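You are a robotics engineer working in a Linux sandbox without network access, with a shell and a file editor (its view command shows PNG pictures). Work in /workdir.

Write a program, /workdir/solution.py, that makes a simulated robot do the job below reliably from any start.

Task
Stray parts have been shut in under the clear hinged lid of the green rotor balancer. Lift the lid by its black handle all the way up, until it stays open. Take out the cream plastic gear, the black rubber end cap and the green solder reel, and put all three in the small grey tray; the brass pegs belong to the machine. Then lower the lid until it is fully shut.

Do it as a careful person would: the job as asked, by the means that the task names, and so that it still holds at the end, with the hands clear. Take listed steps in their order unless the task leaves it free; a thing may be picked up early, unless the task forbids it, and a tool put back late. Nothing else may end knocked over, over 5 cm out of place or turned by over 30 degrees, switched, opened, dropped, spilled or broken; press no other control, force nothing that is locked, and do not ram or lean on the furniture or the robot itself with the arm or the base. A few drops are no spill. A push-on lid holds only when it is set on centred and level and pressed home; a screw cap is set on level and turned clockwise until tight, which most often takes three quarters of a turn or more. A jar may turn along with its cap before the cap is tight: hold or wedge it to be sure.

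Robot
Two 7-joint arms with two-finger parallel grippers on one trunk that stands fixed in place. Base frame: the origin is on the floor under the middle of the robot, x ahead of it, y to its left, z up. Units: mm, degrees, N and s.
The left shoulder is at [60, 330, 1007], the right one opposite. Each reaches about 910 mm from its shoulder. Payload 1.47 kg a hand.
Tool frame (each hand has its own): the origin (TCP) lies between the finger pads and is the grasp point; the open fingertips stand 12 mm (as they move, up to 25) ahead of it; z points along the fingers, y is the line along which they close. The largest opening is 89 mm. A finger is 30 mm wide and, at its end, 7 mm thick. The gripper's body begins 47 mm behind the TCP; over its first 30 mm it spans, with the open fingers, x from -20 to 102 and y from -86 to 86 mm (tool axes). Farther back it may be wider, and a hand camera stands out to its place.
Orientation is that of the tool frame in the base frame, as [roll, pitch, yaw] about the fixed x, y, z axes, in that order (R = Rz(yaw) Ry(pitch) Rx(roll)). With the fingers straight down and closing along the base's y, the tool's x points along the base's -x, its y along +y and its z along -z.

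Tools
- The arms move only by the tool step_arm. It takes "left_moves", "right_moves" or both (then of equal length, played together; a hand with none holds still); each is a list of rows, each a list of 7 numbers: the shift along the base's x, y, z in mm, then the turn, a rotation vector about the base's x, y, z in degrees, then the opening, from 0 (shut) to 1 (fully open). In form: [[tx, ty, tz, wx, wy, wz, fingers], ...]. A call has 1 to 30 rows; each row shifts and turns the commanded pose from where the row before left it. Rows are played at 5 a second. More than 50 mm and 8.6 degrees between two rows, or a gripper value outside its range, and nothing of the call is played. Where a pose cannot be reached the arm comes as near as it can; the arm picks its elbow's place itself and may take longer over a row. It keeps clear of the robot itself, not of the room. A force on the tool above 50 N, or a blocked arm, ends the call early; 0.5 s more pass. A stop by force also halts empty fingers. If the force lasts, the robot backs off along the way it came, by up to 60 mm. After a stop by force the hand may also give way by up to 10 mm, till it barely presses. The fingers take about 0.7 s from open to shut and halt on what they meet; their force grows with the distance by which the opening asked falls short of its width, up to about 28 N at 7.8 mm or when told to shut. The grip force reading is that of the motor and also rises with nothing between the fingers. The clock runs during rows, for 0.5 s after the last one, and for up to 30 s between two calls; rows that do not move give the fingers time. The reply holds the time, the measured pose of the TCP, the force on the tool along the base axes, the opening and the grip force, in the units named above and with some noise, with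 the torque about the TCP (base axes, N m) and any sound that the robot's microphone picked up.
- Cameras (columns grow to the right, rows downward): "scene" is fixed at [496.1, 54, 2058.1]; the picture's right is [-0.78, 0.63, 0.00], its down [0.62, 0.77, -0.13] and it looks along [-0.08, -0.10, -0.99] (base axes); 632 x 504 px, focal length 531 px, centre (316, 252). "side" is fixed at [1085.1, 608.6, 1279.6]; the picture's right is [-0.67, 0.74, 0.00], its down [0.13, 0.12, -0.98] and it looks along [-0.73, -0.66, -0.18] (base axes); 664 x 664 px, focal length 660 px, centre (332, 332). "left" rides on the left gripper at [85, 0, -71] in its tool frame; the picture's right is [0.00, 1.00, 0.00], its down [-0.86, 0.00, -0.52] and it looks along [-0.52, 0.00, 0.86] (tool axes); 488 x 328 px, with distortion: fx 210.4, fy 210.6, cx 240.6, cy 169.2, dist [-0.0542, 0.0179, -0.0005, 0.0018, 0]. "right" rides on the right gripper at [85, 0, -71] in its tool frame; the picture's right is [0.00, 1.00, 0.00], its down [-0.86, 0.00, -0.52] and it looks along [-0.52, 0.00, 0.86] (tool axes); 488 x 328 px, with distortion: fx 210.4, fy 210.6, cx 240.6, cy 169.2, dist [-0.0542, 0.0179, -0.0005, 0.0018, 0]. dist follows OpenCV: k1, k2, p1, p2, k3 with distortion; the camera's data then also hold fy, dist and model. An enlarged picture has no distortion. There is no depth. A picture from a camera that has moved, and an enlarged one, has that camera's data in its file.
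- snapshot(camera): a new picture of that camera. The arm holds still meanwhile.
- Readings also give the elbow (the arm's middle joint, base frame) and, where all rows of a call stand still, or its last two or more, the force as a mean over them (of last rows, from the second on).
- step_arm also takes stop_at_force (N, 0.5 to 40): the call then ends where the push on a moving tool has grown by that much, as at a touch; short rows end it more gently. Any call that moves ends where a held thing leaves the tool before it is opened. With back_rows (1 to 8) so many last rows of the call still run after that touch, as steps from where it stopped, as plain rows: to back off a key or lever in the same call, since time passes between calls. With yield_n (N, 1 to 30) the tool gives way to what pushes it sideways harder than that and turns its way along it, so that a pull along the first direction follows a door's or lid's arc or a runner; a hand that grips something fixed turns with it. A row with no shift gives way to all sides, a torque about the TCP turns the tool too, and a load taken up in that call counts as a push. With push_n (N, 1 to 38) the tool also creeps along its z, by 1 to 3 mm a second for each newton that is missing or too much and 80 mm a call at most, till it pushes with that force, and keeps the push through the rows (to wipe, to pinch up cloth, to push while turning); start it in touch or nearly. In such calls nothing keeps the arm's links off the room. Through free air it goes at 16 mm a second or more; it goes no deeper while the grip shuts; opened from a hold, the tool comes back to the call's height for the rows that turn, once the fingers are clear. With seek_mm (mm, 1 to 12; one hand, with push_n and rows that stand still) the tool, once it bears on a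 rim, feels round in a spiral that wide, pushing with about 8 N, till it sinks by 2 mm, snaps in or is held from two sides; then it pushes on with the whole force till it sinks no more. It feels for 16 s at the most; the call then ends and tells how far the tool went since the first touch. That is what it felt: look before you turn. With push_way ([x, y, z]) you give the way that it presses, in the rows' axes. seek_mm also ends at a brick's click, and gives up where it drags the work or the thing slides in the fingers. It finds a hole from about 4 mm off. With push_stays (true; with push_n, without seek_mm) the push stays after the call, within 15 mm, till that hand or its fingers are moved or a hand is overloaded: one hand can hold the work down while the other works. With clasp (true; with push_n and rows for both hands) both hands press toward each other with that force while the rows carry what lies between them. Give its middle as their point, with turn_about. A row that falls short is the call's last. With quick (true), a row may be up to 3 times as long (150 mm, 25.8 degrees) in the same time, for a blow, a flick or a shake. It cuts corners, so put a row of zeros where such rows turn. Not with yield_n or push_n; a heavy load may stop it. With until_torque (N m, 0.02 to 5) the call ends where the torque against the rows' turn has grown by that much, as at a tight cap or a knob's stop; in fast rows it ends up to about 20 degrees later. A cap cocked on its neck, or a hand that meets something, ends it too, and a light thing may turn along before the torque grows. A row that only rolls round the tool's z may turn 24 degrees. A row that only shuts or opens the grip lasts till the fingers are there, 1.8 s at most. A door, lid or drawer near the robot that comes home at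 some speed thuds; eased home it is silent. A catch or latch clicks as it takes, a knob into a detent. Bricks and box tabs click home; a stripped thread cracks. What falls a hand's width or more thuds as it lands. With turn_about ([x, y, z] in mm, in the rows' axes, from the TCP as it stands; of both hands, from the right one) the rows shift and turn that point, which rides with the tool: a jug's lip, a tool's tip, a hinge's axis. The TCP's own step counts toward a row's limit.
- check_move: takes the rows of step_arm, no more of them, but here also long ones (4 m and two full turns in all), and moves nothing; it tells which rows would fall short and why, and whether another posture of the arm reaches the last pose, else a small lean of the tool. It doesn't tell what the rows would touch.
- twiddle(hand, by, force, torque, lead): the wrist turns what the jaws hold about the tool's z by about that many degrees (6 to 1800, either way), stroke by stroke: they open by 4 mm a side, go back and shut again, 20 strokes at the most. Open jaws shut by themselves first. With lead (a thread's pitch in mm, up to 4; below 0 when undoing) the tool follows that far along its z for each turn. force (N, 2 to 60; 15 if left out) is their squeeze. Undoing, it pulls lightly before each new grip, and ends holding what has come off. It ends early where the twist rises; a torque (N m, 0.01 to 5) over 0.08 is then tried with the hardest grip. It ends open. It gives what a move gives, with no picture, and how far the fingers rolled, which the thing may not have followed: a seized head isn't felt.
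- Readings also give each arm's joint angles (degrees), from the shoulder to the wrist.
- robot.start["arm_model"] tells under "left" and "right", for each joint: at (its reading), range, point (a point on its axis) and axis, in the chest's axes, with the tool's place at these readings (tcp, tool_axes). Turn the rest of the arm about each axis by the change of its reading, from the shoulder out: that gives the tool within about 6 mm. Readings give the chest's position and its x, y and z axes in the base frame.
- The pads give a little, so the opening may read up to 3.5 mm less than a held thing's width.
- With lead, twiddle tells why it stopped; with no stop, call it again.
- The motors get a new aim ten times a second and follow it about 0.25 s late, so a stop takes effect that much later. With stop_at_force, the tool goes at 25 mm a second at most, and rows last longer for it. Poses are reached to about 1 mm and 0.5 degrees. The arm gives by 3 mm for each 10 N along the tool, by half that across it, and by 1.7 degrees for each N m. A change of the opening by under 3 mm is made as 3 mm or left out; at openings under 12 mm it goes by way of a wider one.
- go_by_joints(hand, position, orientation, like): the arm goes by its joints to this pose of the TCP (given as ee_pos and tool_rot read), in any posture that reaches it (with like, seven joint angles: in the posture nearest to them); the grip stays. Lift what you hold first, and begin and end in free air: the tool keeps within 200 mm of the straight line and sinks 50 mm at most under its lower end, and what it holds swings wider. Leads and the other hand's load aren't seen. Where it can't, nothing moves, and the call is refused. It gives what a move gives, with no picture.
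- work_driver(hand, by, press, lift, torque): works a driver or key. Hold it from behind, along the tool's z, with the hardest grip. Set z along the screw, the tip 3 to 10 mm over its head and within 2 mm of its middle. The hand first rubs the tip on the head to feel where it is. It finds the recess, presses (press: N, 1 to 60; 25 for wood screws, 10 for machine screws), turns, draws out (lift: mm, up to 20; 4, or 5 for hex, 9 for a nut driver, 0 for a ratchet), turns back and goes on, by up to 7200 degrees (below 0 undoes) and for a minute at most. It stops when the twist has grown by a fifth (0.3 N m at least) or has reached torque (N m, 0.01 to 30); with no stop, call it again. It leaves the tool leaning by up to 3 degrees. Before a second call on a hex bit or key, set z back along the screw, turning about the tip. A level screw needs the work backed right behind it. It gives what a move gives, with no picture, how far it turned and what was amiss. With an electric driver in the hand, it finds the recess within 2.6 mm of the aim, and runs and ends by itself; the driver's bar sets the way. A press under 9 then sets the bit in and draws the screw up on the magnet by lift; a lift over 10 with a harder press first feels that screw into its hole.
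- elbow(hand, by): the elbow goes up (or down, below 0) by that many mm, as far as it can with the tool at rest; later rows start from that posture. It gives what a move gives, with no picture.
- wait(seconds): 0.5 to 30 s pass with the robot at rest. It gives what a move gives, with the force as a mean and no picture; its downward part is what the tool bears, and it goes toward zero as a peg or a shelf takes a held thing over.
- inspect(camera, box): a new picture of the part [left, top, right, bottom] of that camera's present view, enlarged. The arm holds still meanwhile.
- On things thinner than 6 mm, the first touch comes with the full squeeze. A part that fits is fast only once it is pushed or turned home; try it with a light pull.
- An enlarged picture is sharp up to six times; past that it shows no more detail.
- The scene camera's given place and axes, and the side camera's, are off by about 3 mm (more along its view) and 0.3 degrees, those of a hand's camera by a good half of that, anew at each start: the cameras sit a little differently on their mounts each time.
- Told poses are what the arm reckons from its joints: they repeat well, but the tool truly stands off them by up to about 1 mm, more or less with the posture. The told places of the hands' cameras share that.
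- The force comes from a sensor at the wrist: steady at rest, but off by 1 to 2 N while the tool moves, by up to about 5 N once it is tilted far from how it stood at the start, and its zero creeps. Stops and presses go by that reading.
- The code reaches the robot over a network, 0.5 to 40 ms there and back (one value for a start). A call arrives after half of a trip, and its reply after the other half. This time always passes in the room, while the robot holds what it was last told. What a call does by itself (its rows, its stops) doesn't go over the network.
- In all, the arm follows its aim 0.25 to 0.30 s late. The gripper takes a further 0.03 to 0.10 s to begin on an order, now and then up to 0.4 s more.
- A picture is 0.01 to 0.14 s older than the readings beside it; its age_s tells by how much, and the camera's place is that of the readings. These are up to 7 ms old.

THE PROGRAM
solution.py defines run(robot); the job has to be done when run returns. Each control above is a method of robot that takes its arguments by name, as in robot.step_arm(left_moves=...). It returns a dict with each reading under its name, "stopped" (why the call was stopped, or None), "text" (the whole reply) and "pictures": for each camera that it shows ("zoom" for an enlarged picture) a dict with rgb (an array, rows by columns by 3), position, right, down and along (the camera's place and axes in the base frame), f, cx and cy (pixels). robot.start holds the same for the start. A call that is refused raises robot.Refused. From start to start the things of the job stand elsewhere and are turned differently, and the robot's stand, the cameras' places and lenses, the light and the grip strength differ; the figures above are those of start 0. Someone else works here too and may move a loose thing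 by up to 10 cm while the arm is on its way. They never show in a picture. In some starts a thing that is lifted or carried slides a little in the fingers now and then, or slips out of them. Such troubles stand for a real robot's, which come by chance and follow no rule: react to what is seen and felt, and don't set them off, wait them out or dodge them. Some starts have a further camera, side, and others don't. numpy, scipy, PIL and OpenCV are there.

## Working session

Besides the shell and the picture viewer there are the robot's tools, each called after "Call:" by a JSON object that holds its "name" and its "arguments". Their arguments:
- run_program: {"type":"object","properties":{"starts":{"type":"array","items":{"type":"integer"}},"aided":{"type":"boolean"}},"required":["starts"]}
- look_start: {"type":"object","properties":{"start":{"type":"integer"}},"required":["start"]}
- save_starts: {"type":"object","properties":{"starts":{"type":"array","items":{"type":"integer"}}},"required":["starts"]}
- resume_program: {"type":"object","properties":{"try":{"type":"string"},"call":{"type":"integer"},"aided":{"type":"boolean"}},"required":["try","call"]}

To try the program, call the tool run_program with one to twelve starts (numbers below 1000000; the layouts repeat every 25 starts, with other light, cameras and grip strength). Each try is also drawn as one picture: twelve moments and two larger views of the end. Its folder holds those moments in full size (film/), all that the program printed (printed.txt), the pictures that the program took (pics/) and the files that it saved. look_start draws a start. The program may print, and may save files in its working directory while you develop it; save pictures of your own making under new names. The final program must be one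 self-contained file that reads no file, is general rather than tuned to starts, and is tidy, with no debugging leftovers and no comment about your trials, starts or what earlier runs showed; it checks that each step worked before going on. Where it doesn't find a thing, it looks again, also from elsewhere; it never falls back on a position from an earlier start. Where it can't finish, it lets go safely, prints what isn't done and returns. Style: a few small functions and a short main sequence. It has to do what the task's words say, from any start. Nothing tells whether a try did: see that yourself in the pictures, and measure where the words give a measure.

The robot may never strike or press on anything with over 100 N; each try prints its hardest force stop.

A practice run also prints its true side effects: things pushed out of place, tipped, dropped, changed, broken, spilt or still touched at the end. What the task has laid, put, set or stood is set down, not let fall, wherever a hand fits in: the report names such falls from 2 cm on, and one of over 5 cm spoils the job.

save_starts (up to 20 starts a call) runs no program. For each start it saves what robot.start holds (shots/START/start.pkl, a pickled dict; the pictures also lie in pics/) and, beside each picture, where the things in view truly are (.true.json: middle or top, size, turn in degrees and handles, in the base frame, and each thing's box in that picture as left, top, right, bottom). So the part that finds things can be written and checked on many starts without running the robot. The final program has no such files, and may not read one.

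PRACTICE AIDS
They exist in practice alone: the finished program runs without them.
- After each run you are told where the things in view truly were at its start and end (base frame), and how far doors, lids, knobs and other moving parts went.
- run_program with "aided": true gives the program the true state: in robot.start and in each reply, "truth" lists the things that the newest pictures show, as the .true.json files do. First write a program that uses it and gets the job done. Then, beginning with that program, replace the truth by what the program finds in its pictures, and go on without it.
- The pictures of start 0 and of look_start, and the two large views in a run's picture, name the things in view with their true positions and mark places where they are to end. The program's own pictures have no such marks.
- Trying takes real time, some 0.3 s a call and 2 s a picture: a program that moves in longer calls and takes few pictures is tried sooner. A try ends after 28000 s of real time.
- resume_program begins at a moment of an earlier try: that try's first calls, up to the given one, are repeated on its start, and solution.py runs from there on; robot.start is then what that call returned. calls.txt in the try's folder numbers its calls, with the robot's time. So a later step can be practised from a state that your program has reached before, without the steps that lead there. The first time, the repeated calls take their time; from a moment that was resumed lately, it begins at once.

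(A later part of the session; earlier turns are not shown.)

```bash
cd /workdir; wc -l dev/main.py; cat dev/main.py
```

```text
768 dev/main.py
"""Open the rotor balancer's lid, put the stray parts in the tray and shut the lid again."""
import contextlib
import functools
import itertools
from collections import namedtuple

import cv2
import numpy as np
from scipy.interpolate import interp1d
from scipy.ndimage import map_coordinates
from scipy.spatial.transform import Rotation, Slerp

X, Y, Z = np.eye(3)

# Sizes are in mm and places in the machine's frame: its origin is on the bench under the
# middle of the shut lid's handle, x points toward the hinge and z up.
BAR, BAR_LENGTH, BAR_RADIUS = np.array([0, 0, 106.3]), 114, 6
LIP, HINGE, WIDE_OPEN = np.array([40, 0, 53.]), np.array([434, 0, 216.]), 95
DISC, PEG_CIRCLE = np.array([218, 0, 66.]), 95
TRAY_HALF, TRAY_CORNER, TRAY_BAND, TRAY_RIM, TRAY_FLOOR = np.array([101, 76.]), 30, 10.5, 50, 4
PARTS = ("gear", "cap", "reel")
SIZES = {"gear": (23.5, 12), "cap": (12.5, 18), "reel": (27.5, 30), "pegs": (6, 20)}  # radius, height
BENCH_HEIGHT, TRAVEL_HEIGHT, WALL_Y = 800, 150, 171

# How much a pixel's lightness, greenness and warmth speak for a thing rather than its background.
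TONES = {"handle": (-2, -10, 0), "tray": (4, -10, 0), "pegs": (0, 0, 3), "cap": (-2.5, -1, 0), "reel": (0, 8, 2)}
# The gear's tone and the radius at which it ends inward: in the shade, on a glaring disc, and glaring itself.
GEAR_LOOKS = [((8, 0, 42), 11), ((-3, 0, 42), 11), ((6, 0, 0), 5)]
SURE, SURE_OF_PART = 0.5, 0.57

# An upright prism with a rounded rectangle for its outline; hollow if it has a wall.
Solid = namedtuple("Solid", "x y half_x half_y top bottom yaw corner wall", defaults=(0, 0, 0, 0))
BENCH = Solid(160, 200, 260, 400, 0)
FLOORS = [Solid(240, 0, 200, 180, 50), Solid(*DISC[:2], 128, 128, DISC[2], corner=128)]
FIXED = FLOORS + [
    Solid(245, 171, 193, 9, 100), Solid(245, -171, 193, 9, 100),  # side walls
    Solid(420, 171, 20, 9, 220), Solid(420, -171, 20, 9, 220),  # hinge posts
    Solid(380, 178, 65, 5, 700, 205), Solid(380, -178, 65, 5, 700, 205), Solid(445, 0, 20, 180, 700),  # open lid
    Solid(240, -330, 165, 128, 195), Solid(420, 372, 140, 108, 150), Solid(178, 640, 140, 140, 50),  # neighbours
]
LOOKOUTS = [DISC, (80, 330, 0), (50, 0, 50), (30, 200, 0), (200, 250, 0), (40, 450, 0), (-20, -100, 0)]


class Trouble(Exception):
    """A step did not work, and trying again did not help."""


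# ---------------------------------------------------------------- geometry

def turn(x=0, y=0, z=0):
    return Rotation.from_euler("xyz", np.stack(np.broadcast_arrays(x, y, z), -1), degrees=True).as_matrix()


def unit(v):
    return v / np.linalg.norm(v, axis=-1, keepdims=True)


def heading_of(v):
    return np.degrees(np.arctan2(v[1], v[0]))


def span(low, high, step):
    return np.linspace(low, high, int(np.ceil(abs(high - low) / step)) + 1)


def grid(*axes):
    return np.stack(np.meshgrid(*axes, indexing="ij"), -1).reshape(-1, len(axes))


def ring(count):
    return turn(z=np.arange(count) * 360 / count) @ X


def downward(heading, tilt, roll=0):
    """Tool axes with the fingers down, leaning toward the heading, the camera on top."""
    return turn(180 + roll, -tilt, heading)


def backed(pose, by):
    return pose[0] - by * pose[1][:, 2], pose[1]


def raised(pose, by):
    return pose[0] + by * Z, pose[1]


def outline(points, solid):
    """Distance, seen from above, from the solid's outline; below zero inside it."""
    c, s = np.cos(np.radians(solid.yaw)), np.sin(np.radians(solid.yaw))
    x, y = points[..., 0] - solid.x, points[..., 1] - solid.y
    u = abs(c * x + s * y) - solid.half_x + solid.corner
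    v = abs(c * y - s * x) - solid.half_y + solid.corner
    return np.hypot(u.clip(0), v.clip(0)) + np.maximum(u, v).clip(None, 0) - solid.corner


def distance(points, solids):
    nearest = np.full(points.shape[:-1], np.inf)
    for solid in solids:
        flat = outline(points, solid)
        if solid.wall:
            flat = abs(flat + solid.wall / 2) - solid.wall / 2
        high = np.maximum(points[..., 2] - solid.top, solid.bottom - points[..., 2])
        nearest = np.minimum(nearest, np.hypot(flat.clip(0), high.clip(0)) + np.maximum(flat, high).clip(None, 0))
    return nearest


def ground(points, solids, margin=0):
    """The height of the highest solid under each point, or within the margin of it."""
    return np.max([solid.top * (outline(points, solid) < margin) for solid in solids], 0)


def fingertip(gap):
    """How far the fingertips stand ahead of the tool's origin."""
    return np.interp(gap, [0, 35, 60, 89], [25.5, 25, 21.5, 12.5])


def finger_shape(gap):
    """Points on both fingers and their links, in tool axes."""
    tip, y = fingertip(gap), gap / 2
    knuckle = [0, np.interp(gap, [0, 35, 89], [54, 69, 86]), np.interp(gap, [0, 35, 89], [-38, -46, -68])]
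    link = np.linspace([0, y + 18, tip - 42], knuckle, 6)
    finger = np.r_[grid(span(-15, 15, 5), [y, y + 7], [tip, tip - 8, tip - 18, tip - 30]),
                   grid([-8, 0, 8], [y + 13.5], [tip - 8, tip - 18, tip - 30, tip - 40]), link + 8 * X, link - 8 * X]
    return np.array([finger, finger * [1, -1, 1]])


def hand_shape(gap):
    body = np.r_[grid([-20, 0, 20], span(-51, 51, 17), [-47, -80]), grid([-55], [-17, 17], [-85, -125]),
                 grid([78, 95, 110], [-15, 15], [-66, -95]), grid([-40, 0, 40], [-45, 0, 45], [-150, -210, -280])]
    return np.concatenate([*finger_shape(gap), body])


def clearance(points, axes, gap, solids):
    """The room that the hand has at each of these poses; its body wants 6 mm more than its fingers."""
    shape = hand_shape(gap)
    return (distance(points[:, None] + shape @ axes.transpose(0, 2, 1), solids) - 6 * (shape[:, 2] < -46)).min(1)


# ---------------------------------------------------------------- the arm

class Hand:
    """One arm with its camera. A pose is (point, axes) in the frame that origin and axes give."""

    def __init__(self, robot, side):
        self.robot, self.side, self.reply = robot, side, robot.start
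        self.origin, self.axes, self.lens_offset = np.zeros(3), np.eye(3), np.zeros(3)
        self.opening = 89
        model = robot.start["arm_model"][side]
        joints, bend = np.array(model["point"]), np.array(model["axis"][3])
        self.base = joints[1] + robot.start["chest position"]
        self.length = sum(np.linalg.norm(np.cross(joints[3] - joints[i], bend)) for i in (1, 4))
        wrist = np.array(model["tool_axes"]) @ (joints[4] - model["tcp"])
        self.wrist_back, self.wrist_aside = -wrist[2], np.hypot(*wrist[:2])

    def read(self, name):
        return np.array(self.reply[f"{self.side}_{name}"])

    def local(self, point):
        return (point - self.origin) @ self.axes

    @property
    def pose(self):
        return self.local(self.read("ee_pos")), self.axes.T @ turn(*self.read("tool_rot"))

    @property
    def shoulder(self):
        return self.local(self.base)

    @property
    def gap(self):
        return float(self.read("finger_gap"))

    @property
    def holds(self):
        return self.opening == 0 and self.gap > 2.5

    def slack(self, point, axes):
        """By how much the arm is longer than these poses need."""
        flange = point - self.wrist_back * axes[..., 2] - self.shoulder
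        along = (flange * axes[..., 2]).sum(-1)
        aside = np.linalg.norm(np.cross(flange, axes[..., 2]), axis=-1)
        return self.length - np.hypot(along, aside - self.wrist_aside)

    def play(self, steps, **guard):
        """Play the steps and come to rest; tell whether the hand got to their end."""
        rows = np.c_[[*steps, np.zeros(6), np.zeros(6)], np.full(len(steps) + 2, self.opening / 89)]
        for some in np.split(rows, range(30, len(rows), 30)):
            goal = self.read("ee_pos") + some[:, :3].sum(0)
            self.reply = self.robot.step_arm(**{f"{self.side}_moves": some.tolist()}, **guard)
            if self.reply["stopped"] or np.linalg.norm(self.read("ee_pos") - goal) > 12:
                self.reply = self.robot.wait(seconds=0.5)
                return False
        return True

    def move(self, *poses, step=35, start=None, **guard):
        steps = []
        for (p, a), (q, b) in itertools.pairwise([start or self.pose, *poses]):
            spin = Rotation.from_matrix(b @ a.T).as_rotvec(degrees=True)
            count = int(max(np.linalg.norm(q - p) / step, np.linalg.norm(spin) / 7)) + 1
            steps += [np.r_[self.axes @ (q - p), self.axes @ spin] / count] * count
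        return self.play(steps, **guard)

    def grip(self, opening):
        self.opening = min(float(opening), 89)
        self.play([np.zeros(6)])

    def unwind(self, refuge):
        """Bring the elbow back on top, at the refuge if it has far to go: the shoulder's joints creep to their ends."""
        if abs(self.read("joint angles")[2]) > 35:
            self.move(refuge)
        joints, position = self.read("joint angles"), self.read("ee_pos")
        if abs(joints[2]) > 18:
            joints[:3] = heading_of(position - self.base), joints[1] * np.cos(np.radians(joints[2])), 0
            with contextlib.suppress(self.robot.Refused):
                self.reply = self.robot.go_by_joints(hand=self.side, position=position.tolist(),
                                                     orientation=self.read("tool_rot").tolist(), like=joints.tolist())

    def look(self, target, radius):
        """An enlarged view of what lies round the target."""
        wide = View(self, self.robot.snapshot(camera=self.side)["pictures"][self.side])
        corners = wide.project(target + radius * np.array([[-1.5, -1, 0], [1.5, 1, 0]]) @ wide.axes.T)
        box = np.clip(corners, 0, wide.tones.shape[1::-1]).astype(int)
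        if (box[1] - box[0]).min() < 30:
            box = np.array([(0, 0), wide.tones.shape[1::-1]])
        return View(self, self.robot.inspect(camera=self.side, box=box.ravel().tolist())["pictures"]["zoom"])


# ---------------------------------------------------------------- seeing

class View:
    """A picture from a hand's camera, without the pixels that the fingers and their load hide."""

    def __init__(self, hand, picture):
        point, axes = hand.pose
        self.eye = hand.local(picture["position"]) + axes @ hand.lens_offset
        self.axes = hand.axes.T @ np.c_[picture["right"], picture["down"], picture["along"]]
        self.focal, self.middle = picture["f"], np.array([picture["cx"], picture["cy"]]) - 0.5
        red, green, blue = np.log(cv2.GaussianBlur(np.float32(picture["rgb"]), (0, 0), 0.9) + 12).transpose(2, 0, 1)
        self.tones = np.dstack([(red + green + blue) / 3, green - (red + blue) / 2, red - blue])
        hidden = np.zeros(red.shape, np.uint8)
        load = [ring(12) * (hand.gap / 2 + 4) + 10 * Z] if hand.holds else []
        for block in [*finger_shape(hand.gap), *load]:
            cv2.fillConvexPoly(hidden, cv2.convexHull(np.int32(self.project(point + block @ axes.T))), 1)
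        self.tones[hidden > 0] = np.nan

    def project(self, points):
        local = (points - self.eye) @ self.axes
        return self.middle + self.focal * local[..., :2] / local[..., 2:].clip(1)

    def shows(self, points):
        pixels = self.project(points)
        return ((pixels > 0) & (pixels < self.tones.shape[1::-1])).all(-1)

    def match(self, tone, edges, normals, margin, hidden=0.4):
        """Up to 1: how clearly and evenly the tone ends at these edges; -1 if too few of them are in view."""
        pixels = self.project(np.array([edges - margin * normals, edges + margin * normals]))
        inside, outside = map_coordinates(self.tones @ tone, pixels.T[::-1], order=1, cval=np.nan).T
        step = np.ma.masked_invalid(np.tanh(inside - outside))
        return np.where(step.mask.mean(-1) < hidden, (step.mean(-1) - step.std(-1) / 2).filled(-1), -1)


def search(score, guess, reach, step):
    """The values within reach of the guess that score best on ever finer grids, and their score."""
    step = np.array(step, float)
    tries = guess + grid(*(span(-r, r, s) for r, s in zip(reach, step)))
    for margin in (4.5, 3, 2, 1.3, 1):
        scores = np.concatenate([score(some, margin) for some in np.array_split(tries, len(tries) // 5000 + 1)])
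        best = tries[np.argsort(-scores)[:20]]
        step /= 2
        nudges = grid(*([-s, 0, s] for s in step * np.sign(reach)))
        tries = np.unique(np.concatenate(best[:, None] + nudges), axis=0)
    return best[0], score(best[:1], 3)[0]


def handle_match(view, middles, axes, margin):
    """Match the sides of the bar and its posts, and the bar's ends."""
    back = axes.transpose(0, 2, 1)
    core = middles[:, None] + np.r_[grid([0], span(-40, 40, 16), [0]), grid([14, 26], [-51, 51], [0])] @ back
    sides = unit(np.cross(np.repeat([Y, X], [6, 4], 0) @ back, core - view.eye))
    ends = np.array([Y, Y, -Y, -Y]) @ back
    edges = [core + BAR_RADIUS * sides, core - BAR_RADIUS * sides, middles[:, None] + BAR_LENGTH / 2 * ends]
    return view.match(TONES["handle"], np.concatenate(edges, 1), np.concatenate([sides, -sides, ends], 1), margin)


def tray_match(view, tries, margin):
    """Match both edges of the rim, for tries of (x, y, yaw)."""
    sides, corners = np.repeat(ring(4), 5, 0), ring(8)[1::2]
    core = np.r_[sides + np.cross(Z, sides) * np.tile(span(-1, 1, 0.5), 4)[:, None], np.sign(corners)]
    core, normals = core * [*(TRAY_HALF - TRAY_CORNER), 0] + TRAY_RIM * Z, np.r_[sides, corners]
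    edges = np.r_[core + TRAY_CORNER * normals, core + (TRAY_CORNER - TRAY_BAND) * normals]
    back = turn(z=-tries[:, 2])
    edges = tries[:, None] * [1, 1, 0] + edges @ back
    return view.match(TONES["tray"], edges, np.r_[normals, -normals] @ back, margin, hidden=0.5)


def round_match(view, thing, feet, margin):
    """Match the silhouettes of upright cylinders, for tries of one or more feet each."""
    (radius, height), normals = SIZES[thing], np.tile(ring(24), (feet.shape[1], 1))
    edges = np.repeat(feet, 24, 1) + radius * normals
    edges[..., 2] += height * (((view.eye - edges) * normals).sum(-1) < 0)
    if thing != "gear":
        return view.match(TONES[thing], edges, normals, margin)
    return np.max([view.match(tone, np.concatenate([edges, feet + hole * ring(12) + height * Z], 1),
                              np.r_[normals, -ring(12)], margin) for tone, hole in GEAR_LOOKS], 0)


def lying_reel_match(view, feet, yaws):
    """Match both sides of the thin flanges of a reel that lies with its axis at these yaws."""
    (radius, length), (cos, sin) = SIZES["reel"], ring(16)[1:8].T[:2, :, None]
    middles, axes = feet + radius * Z, (turn(z=yaws) @ X)[:, None]
    sight = unit(middles - view.eye)
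    slant = (axes * sight).sum(-1, keepdims=True)
    axes, slant = np.where(slant < 0, -axes, axes), abs(slant)
    across, end = unit(np.cross(axes, sight)), (length / 2 - 1.5) * axes
    arc = (radius - 1) * (cos * across + sin * np.cross(axes, across))
    outward = unit(cos * slant * across + sin * np.cross(sight, across))
< truncated lines 319-440 >
... [0, 50, 85], [40, 25, 8]), angle - 78), 10)


def bar_push(angle):
    """The corner of the shut fingertips against the handle reaches farther than a grip on it."""
    pitch = np.interp(angle, [89, WIDE_OPEN], [8, -2])
    return lid_pose(BAR - 34 * Y + 2 * X, angle, pitch, fingertip(0) + BAR_RADIUS + 3, yaw=12)


def lip_grip(angle):
    """The lid's front edge stays within reach where the handle does not."""
    return lid_pose(LIP - 22 * Y, angle, angle - 90, 6)


def farthest(hand, pose_at):
    return next((a for a in span(WIDE_OPEN + 1.5, 0, 0.1) if hand.slack(*pose_at(a)) > 1), 0)


def swing(hand, pose_at, start, end, step, **guard):
    """Follow the lid's arc in stages, a grip giving way to what pushes across it; tell about where it ended."""
    for a, b in itertools.pairwise(span(start, end, 8)):
        way, force = unit(pose_at(a + 0.1)[0] - pose_at(a)[0]), hand.read("wrist_force") @ hand.axes
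        give = 0.12 * (force - way * (force @ way)) * hand.holds
        path = [pose_at(angle) for angle in span(a, b, step)]
        path = [(point + give * i / (len(path) - 1), axes) for i, (point, axes) in enumerate(path)]
        if not hand.move(*path[1:], start=path[0], **guard) or (pose_at is not bar_push and not hand.holds):
            return min(span(a, b, 0.5), key=lambda angle: np.linalg.norm(pose_at(angle)[0] - hand.pose[0]))
    return end


def lid_angle(hand, about):
    """Look at the handle, which should be at about this angle, and tell how far open the lid is."""
    def match(tries, margin):
        axes = turn(y=tries[:, 0])
        return handle_match(view, HINGE + axes @ (BAR - HINGE) * tries[:, 1:], axes, margin)

    hand.opening = 89
    for back, radius in ((90, 90), (130, 300)):
        hand.move(backed(bar_grip(min(about, 90)), back))
        view = hand.look(on_lid(BAR, about), radius)
        (angle, _), score = search(match, [WIDE_OPEN / 2, 1], [50, 0.006], [0.5, 0.006])
        if score > SURE:
            return angle
    raise Trouble("the lid's handle has gone out of sight")


def work_lid(hand, pose_at, start, end):
    """Move the lid, gently into its stop if the end lies that near one; tell the angle that it then has."""
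    pushing = pose_at is bar_push
    start -= pushing
    hand.unwind(backed(hand.pose, 120))
    hand.grip(0 if pushing else 26)
    hand.move(backed(pose_at(start), 45))
    if hand.move(pose_at(start), step=5, stop_at_force=7):
        hand.grip(0)
        if pushing or (hand.holds and hand.gap < 2 * BAR_RADIUS + 3):
            near = np.clip(end, min(1.5, start), max(WIDE_OPEN - 1.5, start))
            start = swing(hand, pose_at, start, near, 2 if pose_at is bar_grip else 1)
            if start == near:
                start = swing(hand, pose_at, near, end, 0.2, stop_at_force=10)
    if not pushing:
        hand.grip(26)
    hand.move(backed(hand.pose, 50))
    return lid_angle(hand, np.clip(start, 0, WIDE_OPEN))


def grip_limit(hand):
    """The widest angle at which the handle can be held."""
    top = farthest(hand, bar_grip)
    return top if top > WIDE_OPEN + 0.5 else min(top - 1, 90)


def open_lid(hand):
    angle, limit, end = 0, grip_limit(hand), farthest(hand, bar_push)
    for _ in range(5):
        if angle < limit - 2 or limit > WIDE_OPEN:
            angle = work_lid(hand, bar_grip, min(angle, WIDE_OPEN), limit)
        else:
            angle = work_lid(hand, bar_push, angle, end)
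        if angle > min(end, WIDE_OPEN) - 1.2:
            return angle
    raise Trouble(f"the lid stays at {angle:.0f} degrees")


def shut_lid(hand, angle):
    angle, limit = lid_angle(hand, angle), grip_limit(hand)
    for _ in range(5):
        if angle > limit + 0.8:
            angle = work_lid(hand, lip_grip, angle, limit - 0.5)
        else:
            angle = work_lid(hand, bar_grip, angle, -1.5)
        if angle < 0.7:
            return
    raise Trouble(f"the lid stays open by {angle:.0f} degrees")


# ---------------------------------------------------------------- the parts

BEFORE_LID = np.array([40, 0, 400.]), downward(30, 25)
GATE = np.array([120, 70, TRAVEL_HEIGHT + 10.]), downward(45, 28)


def hover(hand, point, axes):
    """Where the hand comes from, and looks from, on its way down to these poses."""
    rise = np.maximum(80, TRAVEL_HEIGHT - point[..., 2:])
    return point + rise * Z - 35 * unit((point - hand.shoulder) * [1, 1, 0]), axes


def travel(hand, pose):
    """Go to a pose at travelling height or above, past the open lid's side where that is in the way."""
    if hand.pose[0][2] < TRAVEL_HEIGHT - 10:
        hand.move(hover(hand, *hand.pose))
    if not hand.holds:
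        hand.unwind(BEFORE_LID)
    start, end = hand.pose[0], pose[0]
    round_lid = (start[1] > 130) != (end[1] > 130) and max(start[0], end[0]) > 170 and start[2] < 300
    return hand.move(*[GATE] * int(round_lid), pose)


def locate(hand, scene, thing):
    """Make sure of a thing's place: look where it was, and then all round."""
    for tilt, spot in itertools.product((35, 55, 20), [scene.places[thing], *np.array(LOOKOUTS)]):
        if thing in scene.fresh:
            return
        travel(hand, backed((spot, downward(heading_of(spot - hand.shoulder) + 25, tilt)), 210 + 2 * abs(tilt - 35)))
        scene.notice(hand.look(spot, 160), spot)
    if thing not in scene.fresh:
        raise Trouble(f"the {thing} is nowhere to be seen")


def carry(hand, scene, name, pose, load):
    """Take the load, points in tool axes, to the pose slowly and low, so that a slip does little harm."""
    corners = [hand.pose[0], pose[0]]
    if (corners[0][1] > WALL_Y) != (corners[1][1] > WALL_Y):
        crossing = corners[0] + (corners[1] - corners[0]) * (WALL_Y - corners[0][1]) / (corners[1] - corners[0])[1]
        corners.insert(1, np.minimum(crossing, [180, np.inf, np.inf]))
    way = np.r_[0, np.cumsum(np.linalg.norm(np.diff(corners, axis=0), axis=1))] + np.arange(len(corners))
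    along = span(0, way[-1], 10)
    points = interp1d(way, corners, axis=0)(along) * [1, 1, 0]
    axes = Slerp([0, way[-1]], Rotation.from_matrix([hand.pose[1], pose[1]]))(along).as_matrix()
    shape = points[:, None] + np.r_[hand_shape(hand.gap), load] @ axes.transpose(0, 2, 1)
    low = [solid for solid in scene.solids(name) if solid.top < 200]
    needed = (ground(shape, low, 12) - shape[..., 2]).max(1) + 10
    needed[[0, -1]] = np.maximum(needed[[0, -1]], [corners[0][2], pose[0][2]])
    points[:, 2] = (needed - 1.2 * abs(along - along[:, None])).max(1)
    return hand.move(*zip(points, axes), step=17) and hand.holds


def rise_from(foot):
    """How far the hand goes straight up and down over a thing, to clear what stands round it."""
    return 35 if foot[2] > TRAY_RIM - 1 else 60


def in_reach(hand, points, axes, rise):
    return np.minimum(hand.slack(points + rise * Z, axes), hand.slack(*hover(hand, points, axes))) > 6


def grasps(hand, scene, name, width, headings):
    """Poses that take the part across this width, as (merit, pose, opening): the more room the better."""
    foot, bearing = scene.places[name], heading_of(scene.places[name] - hand.shoulder)
    rolls = [-16, -8, 0, 8, 16] if name == "cap" else [0]
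    heading, tilt, roll, shift = grid(headings, span(5, 35, 5), rolls, [-5, 0, 5]).T
    axes, tip = downward(heading, tilt, roll), fingertip(width)
    points = foot + turn(z=heading) @ X * (shift + 0.2 * tilt)[:, None] - tip * axes[:, :, 2]
    points[:, 2] = foot[2] + 2 - (axes[:, 2] @ grid([-15, 15], [-width / 2 - 7, width / 2 + 7], [tip]).T).min(1)
    cost = 0.012 * abs(heading - bearing) + 0.06 * abs(tilt - 20) + 0.2 * abs(roll) + 0.2 * abs(shift)
    cost += sum(3 * (abs(heading - tried) < 20) for place, tried in scene.misses if np.linalg.norm(place - foot) < 10)
    ok = in_reach(hand, points, axes, rise_from(foot)) & (abs(heading - bearing) < 140) & (abs(heading - 20) < 125)
    points, axes, cost = points[ok], axes[ok], cost[ok]
    solids = [solid for solid in scene.solids(name) if solid.top > foot[2] + 1]
    shut = np.minimum(clearance(points, axes, width, solids), clearance(*hover(hand, points, axes), 89, solids) - 8)
    for spare in (8, 5):
        room = np.minimum(shut, clearance(points, axes, width + 2 * spare, solids)).clip(None, spare - 1)
        yield from zip(room - cost, zip(points, axes), itertools.repeat((width, width + 2 * spare)))


def plan_grasp(hand, scene, name):
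    """The best pose to take the part in, its width there and the opening to come with."""
    part, half_turns = scene.parts[name], np.array([-180, 0, 180])
    ways = ([(2 * part.corner, span(-104, 144, 8))] if part.corner else
            [(2 * part.half_x, part.yaw + 90 + half_turns), (2 * part.half_y, part.yaw + half_turns)])
    options = [option for way in ways for option in grasps(hand, scene, name, *way)]
    if not options:
        raise Trouble(f"the {name} is out of reach")
    _, pose, (width, opening) = max(options, key=lambda option: option[0])
    return pose, width, opening


def plan_place(hand, scene, name, axes, held):
    """The pose that stands the part, whose foot is at held in the tool, in the tray and leaves room for more."""
    radius, middle = spread(scene.parts[name]), scene.places["tray"]
    solids = [solid for solid in scene.solids(name) if outline(middle, solid) < 250]
    spots = middle + grid(span(-72, 72, 6), span(-48, 48, 6), [TRAY_FLOOR]) @ turn(z=-scene.trays[0].yaw)
    free = distance(spots, solids)
    index, swivel, lean = grid(np.flatnonzero(free > radius), span(-90, 90, 10), [0, 8, 16, 24]).T
    spin = heading_of(middle - hand.shoulder) - heading_of(axes[:, 0]) + swivel
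    axes = turn(z=spin) @ axes @ turn(y=lean)
    points = spots[index.astype(int)] - axes @ held
    ok = in_reach(hand, points, axes, rise_from(middle)) & (abs(spin) < 160)
    if not ok.any():
        raise Trouble("the tray is out of reach")
    index, points, axes = index[ok].astype(int), points[ok], axes[ok]
    room = np.minimum(free[index] - radius, clearance(points, axes, hand.gap + 10, solids)).clip(None, 6)
    roomy = spots[np.unique(index[(free[index] > 38) & (lean[ok] < 20)])]
    spared = (np.linalg.norm(spots[:, None] - roomy, axis=2) > radius + 42).sum(1)
    i = (room + 6 * (spared / (spared.max() + 1))[index] - (0.006 * abs(swivel) + 0.12 * lean)[ok]).argmax()
    return points[i], axes[i]


def touch_down(hand, pose, rise):
    """Come down gently on the pose until something touches; tell by how much the hand is above or beside it."""
    if hand.move(raised(pose, rise), raised(pose, 6), step=5, stop_at_force=6):
        hand.move(raised(pose, -12), step=1, stop_at_force=3)
    miss = hand.pose[0] - pose[0]
    return max(miss[2], np.hypot(*miss[:2]) - 2)


def withdraw(hand, rise):
    hand.move(raised(hand.pose, rise), step=12)
    hand.opening = 89


def let_go(hand):
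    """Set down whatever the hand holds where it is."""
    if hand.holds:
        hand.move(raised(hand.pose, -hand.pose[0][2]), step=3, stop_at_force=4)
        hand.grip(hand.gap + 10)
        hand.move(backed(hand.pose, 60), step=12)


def pick(hand, scene, name):
    """Take hold of the part after a close look; tell whether that worked."""
    foot = scene.places[name]
    travel(hand, hover(hand, *plan_grasp(hand, scene, name)[0]))
    scene.fresh.discard(name)
    scene.notice(hand.look(foot, 80), foot)
    locate(hand, scene, name)
    if np.linalg.norm(scene.places[name] - foot) > 15:
        return False
    pose, width, opening = plan_grasp(hand, scene, name)
    hand.opening = opening
    scene.fresh.clear()
    if travel(hand, hover(hand, *pose)) and touch_down(hand, pose, rise_from(foot)) < 3:
        hand.move(raised(hand.pose, 2.5 + fingertip(width) - fingertip(hand.gap)))
        hand.grip(0)
        if width / 2 < hand.gap < opening - 3:
            return True
        hand.grip(opening)
    scene.misses.append((foot, heading_of(pose[1][:, 0])))
    withdraw(hand, rise_from(foot))
    return False


def set_down(hand, scene, name, pose, load):
    """Stand the held part down at the pose and let go, unless something else is in the way."""
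    rise = rise_from(scene.resting(pose[0][None])[0])
    if carry(hand, scene, name, raised(pose, rise), load):
        if touch_down(hand, pose, rise) < 15 and hand.holds:
            hand.move(raised(hand.pose, 1))
            hand.grip(hand.gap + 10)
            withdraw(hand, rise)
        else:
            hand.move(raised(hand.pose, 30), step=12)


def put(hand, scene, name):
    """Put the held part in the tray, or else back where it was."""
    grasp, foot = hand.pose, scene.places[name]
    held = (foot - grasp[0]) @ grasp[1] * [1, 0, 1]
    load = held + spread(scene.parts[name]) * ring(12) @ grasp[1]
    try:
        for _ in range(3):
            tray, axes = scene.places["tray"], plan_place(hand, scene, name, grasp[1], held)[1]
            if carry(hand, scene, name, (tray + 108 * Z - 28 * unit(axes[:, 0] * [1, 1, 0]), axes), load):
                scene.notice(hand.look(tray, 160), tray, PARTS[:PARTS.index(name)])
                locate(hand, scene, "tray")
            if hand.holds:
                set_down(hand, scene, name, plan_place(hand, scene, name, grasp[1], held), load)
            scene.fresh.clear()
            if not hand.holds:
                scene.places[name] = scene.resting(hand.pose[0][None])[0]
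                del scene.parts[name]
                return
        raise Trouble(f"the {name} finds no place in the tray")
    except Trouble:
        if hand.holds:
            set_down(hand, scene, name, grasp, load)
        let_go(hand)
        raise


def stow(hand, scene, name):
    """Work on the part until it is seen in the tray."""
    for attempt in range(11):
        hand.opening = 89
        locate(hand, scene, name)
        locate(hand, scene, "tray")
        if scene.in_tray(name):
            return
        if attempt < 10 and pick(hand, scene, name):
            put(hand, scene, name)
    raise Trouble(f"the {name} can't be taken hold of")


def clear_machine(hand):
    """Stow the parts and then check them all once more; tell what went wrong."""
    scene, troubles = Scene(), {}
    hand.move(BEFORE_LID)
    for name in PARTS * 2:
        try:
            stow(hand, scene, name)
            troubles.pop(name, None)
        except Trouble as trouble:
            troubles[name] = f"the {name} is not in the tray: {trouble}"
    travel(hand, BEFORE_LID)
    hand.unwind(BEFORE_LID)
    return list(troubles.values())


def run(robot):
    idle, hand = Hand(robot, "left"), Hand(robot, "right")
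    idle.move((idle.pose[0] + [-100, 250, 60], idle.pose[1]))
    try:
        find_machine(hand)
        angle = open_lid(hand)
        for trouble in clear_machine(hand):
            print("Not done:", trouble)
        shut_lid(hand, angle)
        hand.move(raised(hand.pose, 100))
    except Trouble as trouble:
        print("Not done:", trouble)
```

```bash
cd /workdir; cat dev/spy.py dev/mk.sh dev/lg.sh dev/ed.py dev/show.py dev/ev.py; ls; ls runs* 2>/dev/null | head -80
```

```text
# ======== development logging ========
import pickle, builtins
np.set_printoptions(precision=1, suppress=True, linewidth=220)
TRUE, PICS, LOG, RNG = {}, [], open('log.txt', 'w'), np.random.default_rng()
NAMES = {"reel": "solder reel", "gear": "nylon planet gear", "cap": "axle end cap", "tray": "parts tray"}
def say(*a): builtins.print(*a, file=LOG, flush=True)
def note(reply):
    for t in reply.get('truth', []): TRUE[t['name']] = t
class Spy:
    def __init__(s, robot): s.r = robot; s.start = robot.start; s.Refused = robot.Refused; s.n = 0; s.drop = None
    def __getattr__(s, n):
        def f(**k):
            if n == 'step_arm' and s.drop is not None:
                rows = k['right_moves']
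                if s.drop < len(rows):
                    rows = [list(r) for r in rows[:s.drop + 2]]
                    for r in rows[s.drop:]: r[6] = (HAND[0].gap + 7) / 89
                    s.drop = None; r = s.r.step_arm(right_moves=rows); txt = r['text']
                    r = s.r.step_arm(right_moves=[[0] * 7] * 4); s.n += 2; note(r); r['stopped'] = 'dropped'
                    say('   DROP', s.n, 'at', HAND[0].local(np.array(r['right_ee_pos'])), [l for l in (txt + '\n' + r['text']).split('\n') if l.startswith('heard')]); return r
                s.drop -= len(rows)
            r = getattr(s.r, n)(**k); note(r); s.n += 1
            if n == 'inspect': s.zoom = r['pictures']['zoom']
            extra = [l[:150] for l in r['text'].split('\n') if not l.startswith(('t:', 'left_', 'right_', 'chest', 'right joints', 'left joints')) and 'as much as was asked' not in l]
            extra = [l for l in extra if not l.startswith('stops so far')]
            if n in ('step_arm', 'wait') and extra: say('   !', s.n, extra)
            if n == 'go_by_joints': say('   unwind', s.n, HAND[0].read('joint angles').round().astype(int).tolist()[:3], '->', np.round(r['right_joint angles']).astype(int).tolist(), extra)
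            return r
        return f
def state(hand):
    return f"#{hand.robot.n} t {hand.reply['t']} p {hand.pose[0].round()} gap {hand.gap} q {hand.read('joint angles').round().astype(int).tolist()}"
def true(hand, n):
    t = TRUE.get(NAMES[n]); return (hand.local(np.array(t['centre'])).round(), t.get('tilt')) if t else (np.full(3, np.nan), None)
HAND, DROPS = [], {}
def wrap(name):
    f = globals()[name]
    def g(hand, *a, **k):
        part = ([x for x in a if isinstance(x, str)] + [None])[0]
        if name == 'put' and DROPS.get(part, 0) < DROP.get(part, 0): DROPS[part] = DROPS.get(part, 0) + 1; hand.robot.drop = int(RNG.integers(1, max(5, min(30, np.linalg.norm((a[0].places['tray'] - hand.pose[0])[:2]) / 10))))
        try: r = f(hand, *a, **k)
        except Trouble as e: say(name, 'TROUBLE', e, state(hand)); raise
        if name == 'put': hand.robot.drop = None
        args = [getattr(x, '__name__', x) if not isinstance(x, float) else round(float(x), 1) for x in a if isinstance(x, (str, int, float)) or callable(x)]
        res = round(float(r), 1) if isinstance(r, float) else r
        if name == 'find_machine' and TRUE: res = f"origin err {hand.origin - (np.array(TRUE['rotor balancer guard']['pivot']) - HINGE)} yaw {heading_of(hand.axes[:, 0]):.2f} lens {hand.lens_offset}"
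        if name in ('pick', 'put'): res = f"{res} true {true(hand, part)} hdg {heading_of(hand.pose[1][:, 0]):.0f}"
        if name in ('swing', 'lid_angle'): res = f"{res} lid {TRUE.get('rotor balancer guard', {}).get('now')} F {hand.read('wrist_force')}"
        say(name, args, '->', res, state(hand)); return r
    globals()[name] = g
for n in 'find_machine swing lid_angle pick touch_down put'.split(): wrap(n)
_look, _notice, _search, SC = Hand.look, Scene.notice, search, []
def search(*a):
    r = _search(*a); SC.append(round(float(r[1]), 2)); return r
def look(hand, target, radius):
    HAND[:] = [hand]
    if SC: say('   scores', SC); SC.clear()
    v = _look(hand, target, radius)
    PICS.append(dict(tag=f'r{radius}', zoom=hand.robot.zoom, truth=dict(TRUE), pose=hand.pose, origin=hand.origin, axes=hand.axes, lens=hand.lens_offset, gap=hand.gap, holds=hand.holds, target=np.array(target)))
    return v
def notice(scene, view, spot, *a):
    old = dict(scene.places); _notice(scene, view, spot, *a); hand = HAND[0]
    say(f'   pic {len(PICS) - 1} #{hand.robot.n} at', spot.round(), SC, *[f"{n} {scene.places[n].round()} err {np.linalg.norm((scene.places[n] - true(hand, n)[0])[:2]):.0f}" for n in ('tray', *PARTS) if scene.places[n] is not old[n]]); SC.clear()
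Hand.look, Scene.notice = look, notice
_run = run
def run(robot):
    note(robot.start)
    try: _run(Spy(robot))
    finally: say('   scores', SC); pickle.dump(PICS, open('pics.pkl', 'wb'))
#!/bin/sh
# usage: mk.sh "dict of practice drops"
cd /workdir; cat dev/main.py dev/spy.py > solution.py; echo "DROP = ${1:-dict()}" >> solution.py
#!/bin/sh
# compact log: lg.sh run [from] [to]
grep -vE "scores|swing|lid_angle|find_machine|unwind" /workdir/runs/$1/log.txt | sed -E 's/right hand out of reach, approached as far as the arm can: /short /; s/\(the readings.*//; s/; the commanded.*//; s/array//; s/ q \[.*//; s/\. / /g; s/ +/ /g; s/ -> None//' | cut -c1-170 | sed -n "${2:-1},${3:-999}p"
"""tiny patch helper for dev/main.py"""
P='/workdir/dev/main.py'
s=open(P).read()
def rep(a,b):
    global s
    assert s.count(a)==1,(s.count(a),a)
    s=s.replace(a,b)
def between(a,b,new):
    global s
    i=s.index(a); j=s.index(b,i) if b else len(s)
    s=s[:i]+new+s[j:]
def save():
    compile(s,P,'exec'); open(P,'w').write(s)
import pickle,sys,glob; sys.path.insert(0,'/workdir/dev')
from mont import mont
# usage: show.py cols scale run:i,j,k ...
cols,scale=int(sys.argv[1]),float(sys.argv[2])
ims=[];lab=[]
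for r in sys.argv[3:]:
    r,idx=r.split(':')
    f=sorted(glob.glob(f'/workdir/runs/{r}/pics.pkl'))[-1]
    P=pickle.load(open(f,'rb'))
    for i in eval('['+idx+']'):
        ims.append(P[i]['zoom']['rgb']);lab.append(f"{f.split('/')[-2]} {i} {P[i]['tag']}")
mont(ims,cols,'/workdir/dev/m1.png',scale,lab)
"""offline helpers: rebuild Views from logged pictures"""
import pickle,glob,sys,numpy as np
sys.path.insert(0,'/workdir/dev')
import main as M
NAMES = {"reel": "solder reel", "gear": "nylon planet gear", "cap": "axle end cap", "tray":"parts tray"}
class H:
    def __init__(s,p): s.pose=p['pose'];s.origin=p['origin'];s.axes=p['axes'];s.lens_offset=p['lens'];s.gap=p['gap'];s.holds=p['holds']
    def local(s,q): return (np.array(q)-s.origin)@s.axes
def views(*runs,tags=('r160','r80')):
    for r in runs:
        for f in sorted(glob.glob(f'/workdir/runs/{r}/pics.pkl')):
            for i,p in enumerate(pickle.load(open(f,'rb'))):
                if 'lens' in p and (tags is None or p['tag'] in tags):
                    p['id']=f"{f.split('/')[-2]}:{i}"; p['h']=H(p); yield p
def view(p): return M.View(p['h'],p['zoom'])
def true(p,n):
    t=p['truth'].get(NAMES[n]); return (p['h'].local(t['centre']),t.get('tilt') or 0,t) if t else (None,None,None)
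dev
pics
runs
shots
solution.py
start0
002_start5
003_start10
004_start10
005_start10
006_start10
007_start10
008_start8
009_start0
009_start1
009_start10
009_start12
009_start5
009_start6
010_start0
011_start26
011_start27
011_start28
011_start29
011_start30
011_start33
011_start35
011_start37
012_start30
012_start33
013_start33
014_start30
014_start33
015_start50
015_start56
015_start58
015_start61
```

```bash
cd /workdir; sed -n 315,445p dev/main.py
```

```text
    arc = (radius - 1) * (cos * across + sin * np.cross(axes, across))
    outward = unit(cos * slant * across + sin * np.cross(sight, across))
    rims = middles + np.concatenate([arc + end, arc + end, arc - end, -arc - end], 1)
    normals = np.concatenate([outward, -outward, outward, -outward], 1)
    return view.match(TONES["reel"], rims + 3.5 * normals, normals, 3.5)


def peg_feet(angles):
    return DISC + PEG_CIRCLE * ring(3) @ turn(z=-angles)


def post(foot, radius, height):
    return Solid(*foot[:2], radius, radius, foot[2] + height, corner=radius)


def spread(solid):
    """The radius of the circle round a solid's outline."""
    return np.hypot(solid.half_x - solid.corner, solid.half_y - solid.corner) + solid.corner


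class Scene:
    """Where things were last seen, and which of them have been seen since anything was touched."""

    def __init__(self):
        self.places = {name: DISC for name in PARTS} | {"tray": np.array(LOOKOUTS[1])}
        self.trays, self.pegs, self.parts, self.fresh, self.misses = [], [], {}, set(), []

    def solids(self, without):
        return FIXED + self.trays + self.pegs + [solid for name, solid in self.parts.items() if name != without]

    def in_tray(self, name):
        return outline(self.places[name], self.trays[0]) < -TRAY_BAND

    def resting(self, places):
        """The points on the surfaces under these places."""
        floors = FLOORS + [tray._replace(top=TRAY_FLOOR) for tray in self.trays]
        return np.c_[places[:, :2], ground(places, floors)]

    def part_match(self, view, name, tries, margin):
        """Match a standing part for tries of (x, y), or the lying reel for tries of (x, y, yaw)."""
        feet, scores = self.resting(tries)[:, None], np.full(len(tries), -1.)
        ok = view.shows(feet[:, 0]) & (outline(tries, BENCH) < 0)
        if ok.any():
            lying = tries.shape[1] == 3
            scores[ok] = (lying_reel_match(view, feet[ok], tries[ok, 2]) if lying else
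                          round_match(view, name, feet[ok], margin))
        ok = scores > 0
        sight = feet[ok] + SIZES[name][1] * Z + unit(view.eye - feet[ok]) * span(0, 200, 20)[:, None]
        scores[ok] *= distance(sight, FIXED + self.trays).min(1) > 2
        return scores

    def find_part(self, view, name, spot):
        (radius, height), match = SIZES[name], functools.partial(self.part_match, view, name)
        place, score = search(match, spot[:2], [280, 280], [5, 5])
        foot = self.resting(place[None])[0]
        solid = post(foot, radius, height + 3)
        if name == "reel" and score < 0.95:
            place, other = search(match, spot * [1, 1, 0], [280, 280, 84], [5, 5, 12])
            if other > score:
                score, foot = other, self.resting(place[None])[0]
                solid = Solid(*foot[:2], height / 2, radius, foot[2] + 2 * radius, yaw=place[2])
        if score > SURE_OF_PART:
            self.places[name], self.parts[name] = foot, solid
            self.fresh.add(name)

    def notice(self, view, spot, parts=PARTS):
        """Take in what the view shows round the spot of the tray, the pegs and these parts."""
        (x, y, yaw), score = search(lambda t, m: tray_match(view, t, m), spot * [1, 1, 0], [200, 200, 90], [8, 8, 6])
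        if score > SURE:
            self.places["tray"] = np.array([x, y, 0])
            self.trays = [Solid(x, y, *TRAY_HALF, TRAY_RIM, yaw=yaw, corner=TRAY_CORNER, wall=14)]
            self.fresh.add("tray")
        (angle,), score = search(lambda t, m: round_match(view, "pegs", peg_feet(t[:, 0]), m), [0], [60], [2])
        if score > SURE / 2:
            self.pegs = [post(foot, SIZES["pegs"][0] + 1.5, SIZES["pegs"][1] + 1) for foot in peg_feet(angle)]
        for name in parts:
            self.find_part(view, name, spot)


def find_machine(hand):
    """Set the hand's frame on the machine. Views from four sides also tell how the lens sits on the hand."""
    def sight(spot, radius, reach):
        view = hand.look(spot, radius)
        found, score = search(lambda t, m: handle_match(view, t[:, :3], turn(z=t[:, 3]), m),
                              np.r_[spot, 0], reach, [6, 8, 12, 6])
        return view, found, score

    for y in (-100, 150, -350):
        spot = np.array([450, y, BENCH_HEIGHT]) + BAR
        hand.move((spot + [-120, 0, 320], downward(180, 0)))
        _, found, score = sight(spot, 200, [200, 300, 0, 24])
        if score > SURE:
            break
    else:
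        raise Trouble("the lid's handle is nowhere to be seen")
    hand.origin, hand.axes = found[:3] - BAR, turn(z=found[3])
    equations, yaws = [np.eye(3, 7, 3) / 4], []
    for angles in ((180, 0), (90, 0), (0, 25), (90, 0, -45)):
        hand.move(backed((BAR, downward(*angles)), 150))
        view, found, score = sight(BAR, 75, [24, 24, 24, 6])
        if score > SURE:
            ray = unit(found[:3] - view.eye)
            equations.append((np.eye(3) - np.outer(ray, ray)) @ np.c_[np.eye(3), -hand.pose[1], view.eye])
            yaws.append(found[3])
    if len(yaws) < 3:
        raise Trouble("the lid's handle can't be made out from close by")
    equations = np.concatenate(equations)
    middle, hand.lens_offset = np.linalg.lstsq(equations[:, :6], equations[:, 6], rcond=None)[0].reshape(2, 3)
    hand.origin, hand.axes = hand.origin + hand.axes @ (middle - BAR), hand.axes @ turn(z=np.mean(yaws))


# ---------------------------------------------------------------- the lid

def on_lid(point, angle):
    return HINGE + turn(y=angle) @ (point - HINGE)


def lid_pose(point, angle, pitch, short, yaw=0):
    """The tool pitched down, its jaws one above the other, this far short of a point of the lid."""
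    return backed((on_lid(point, angle), turn(0, pitch, yaw) @ np.c_[Y, Z, X]), short)


def bar_grip(angle):
    return lid_pose(BAR - 22 * Y, angle, max(np.interp(angle, [0, 50, 85], [40, 25, 8]), angle - 78), 10)


def bar_push(angle):
    """The corner of the shut fingertips against the handle reaches farther than a grip on it."""
    pitch = np.interp(angle, [89, WIDE_OPEN], [8, -2])
    return lid_pose(BAR - 34 * Y + 2 * X, angle, pitch, fingertip(0) + BAR_RADIUS + 3, yaw=12)
```

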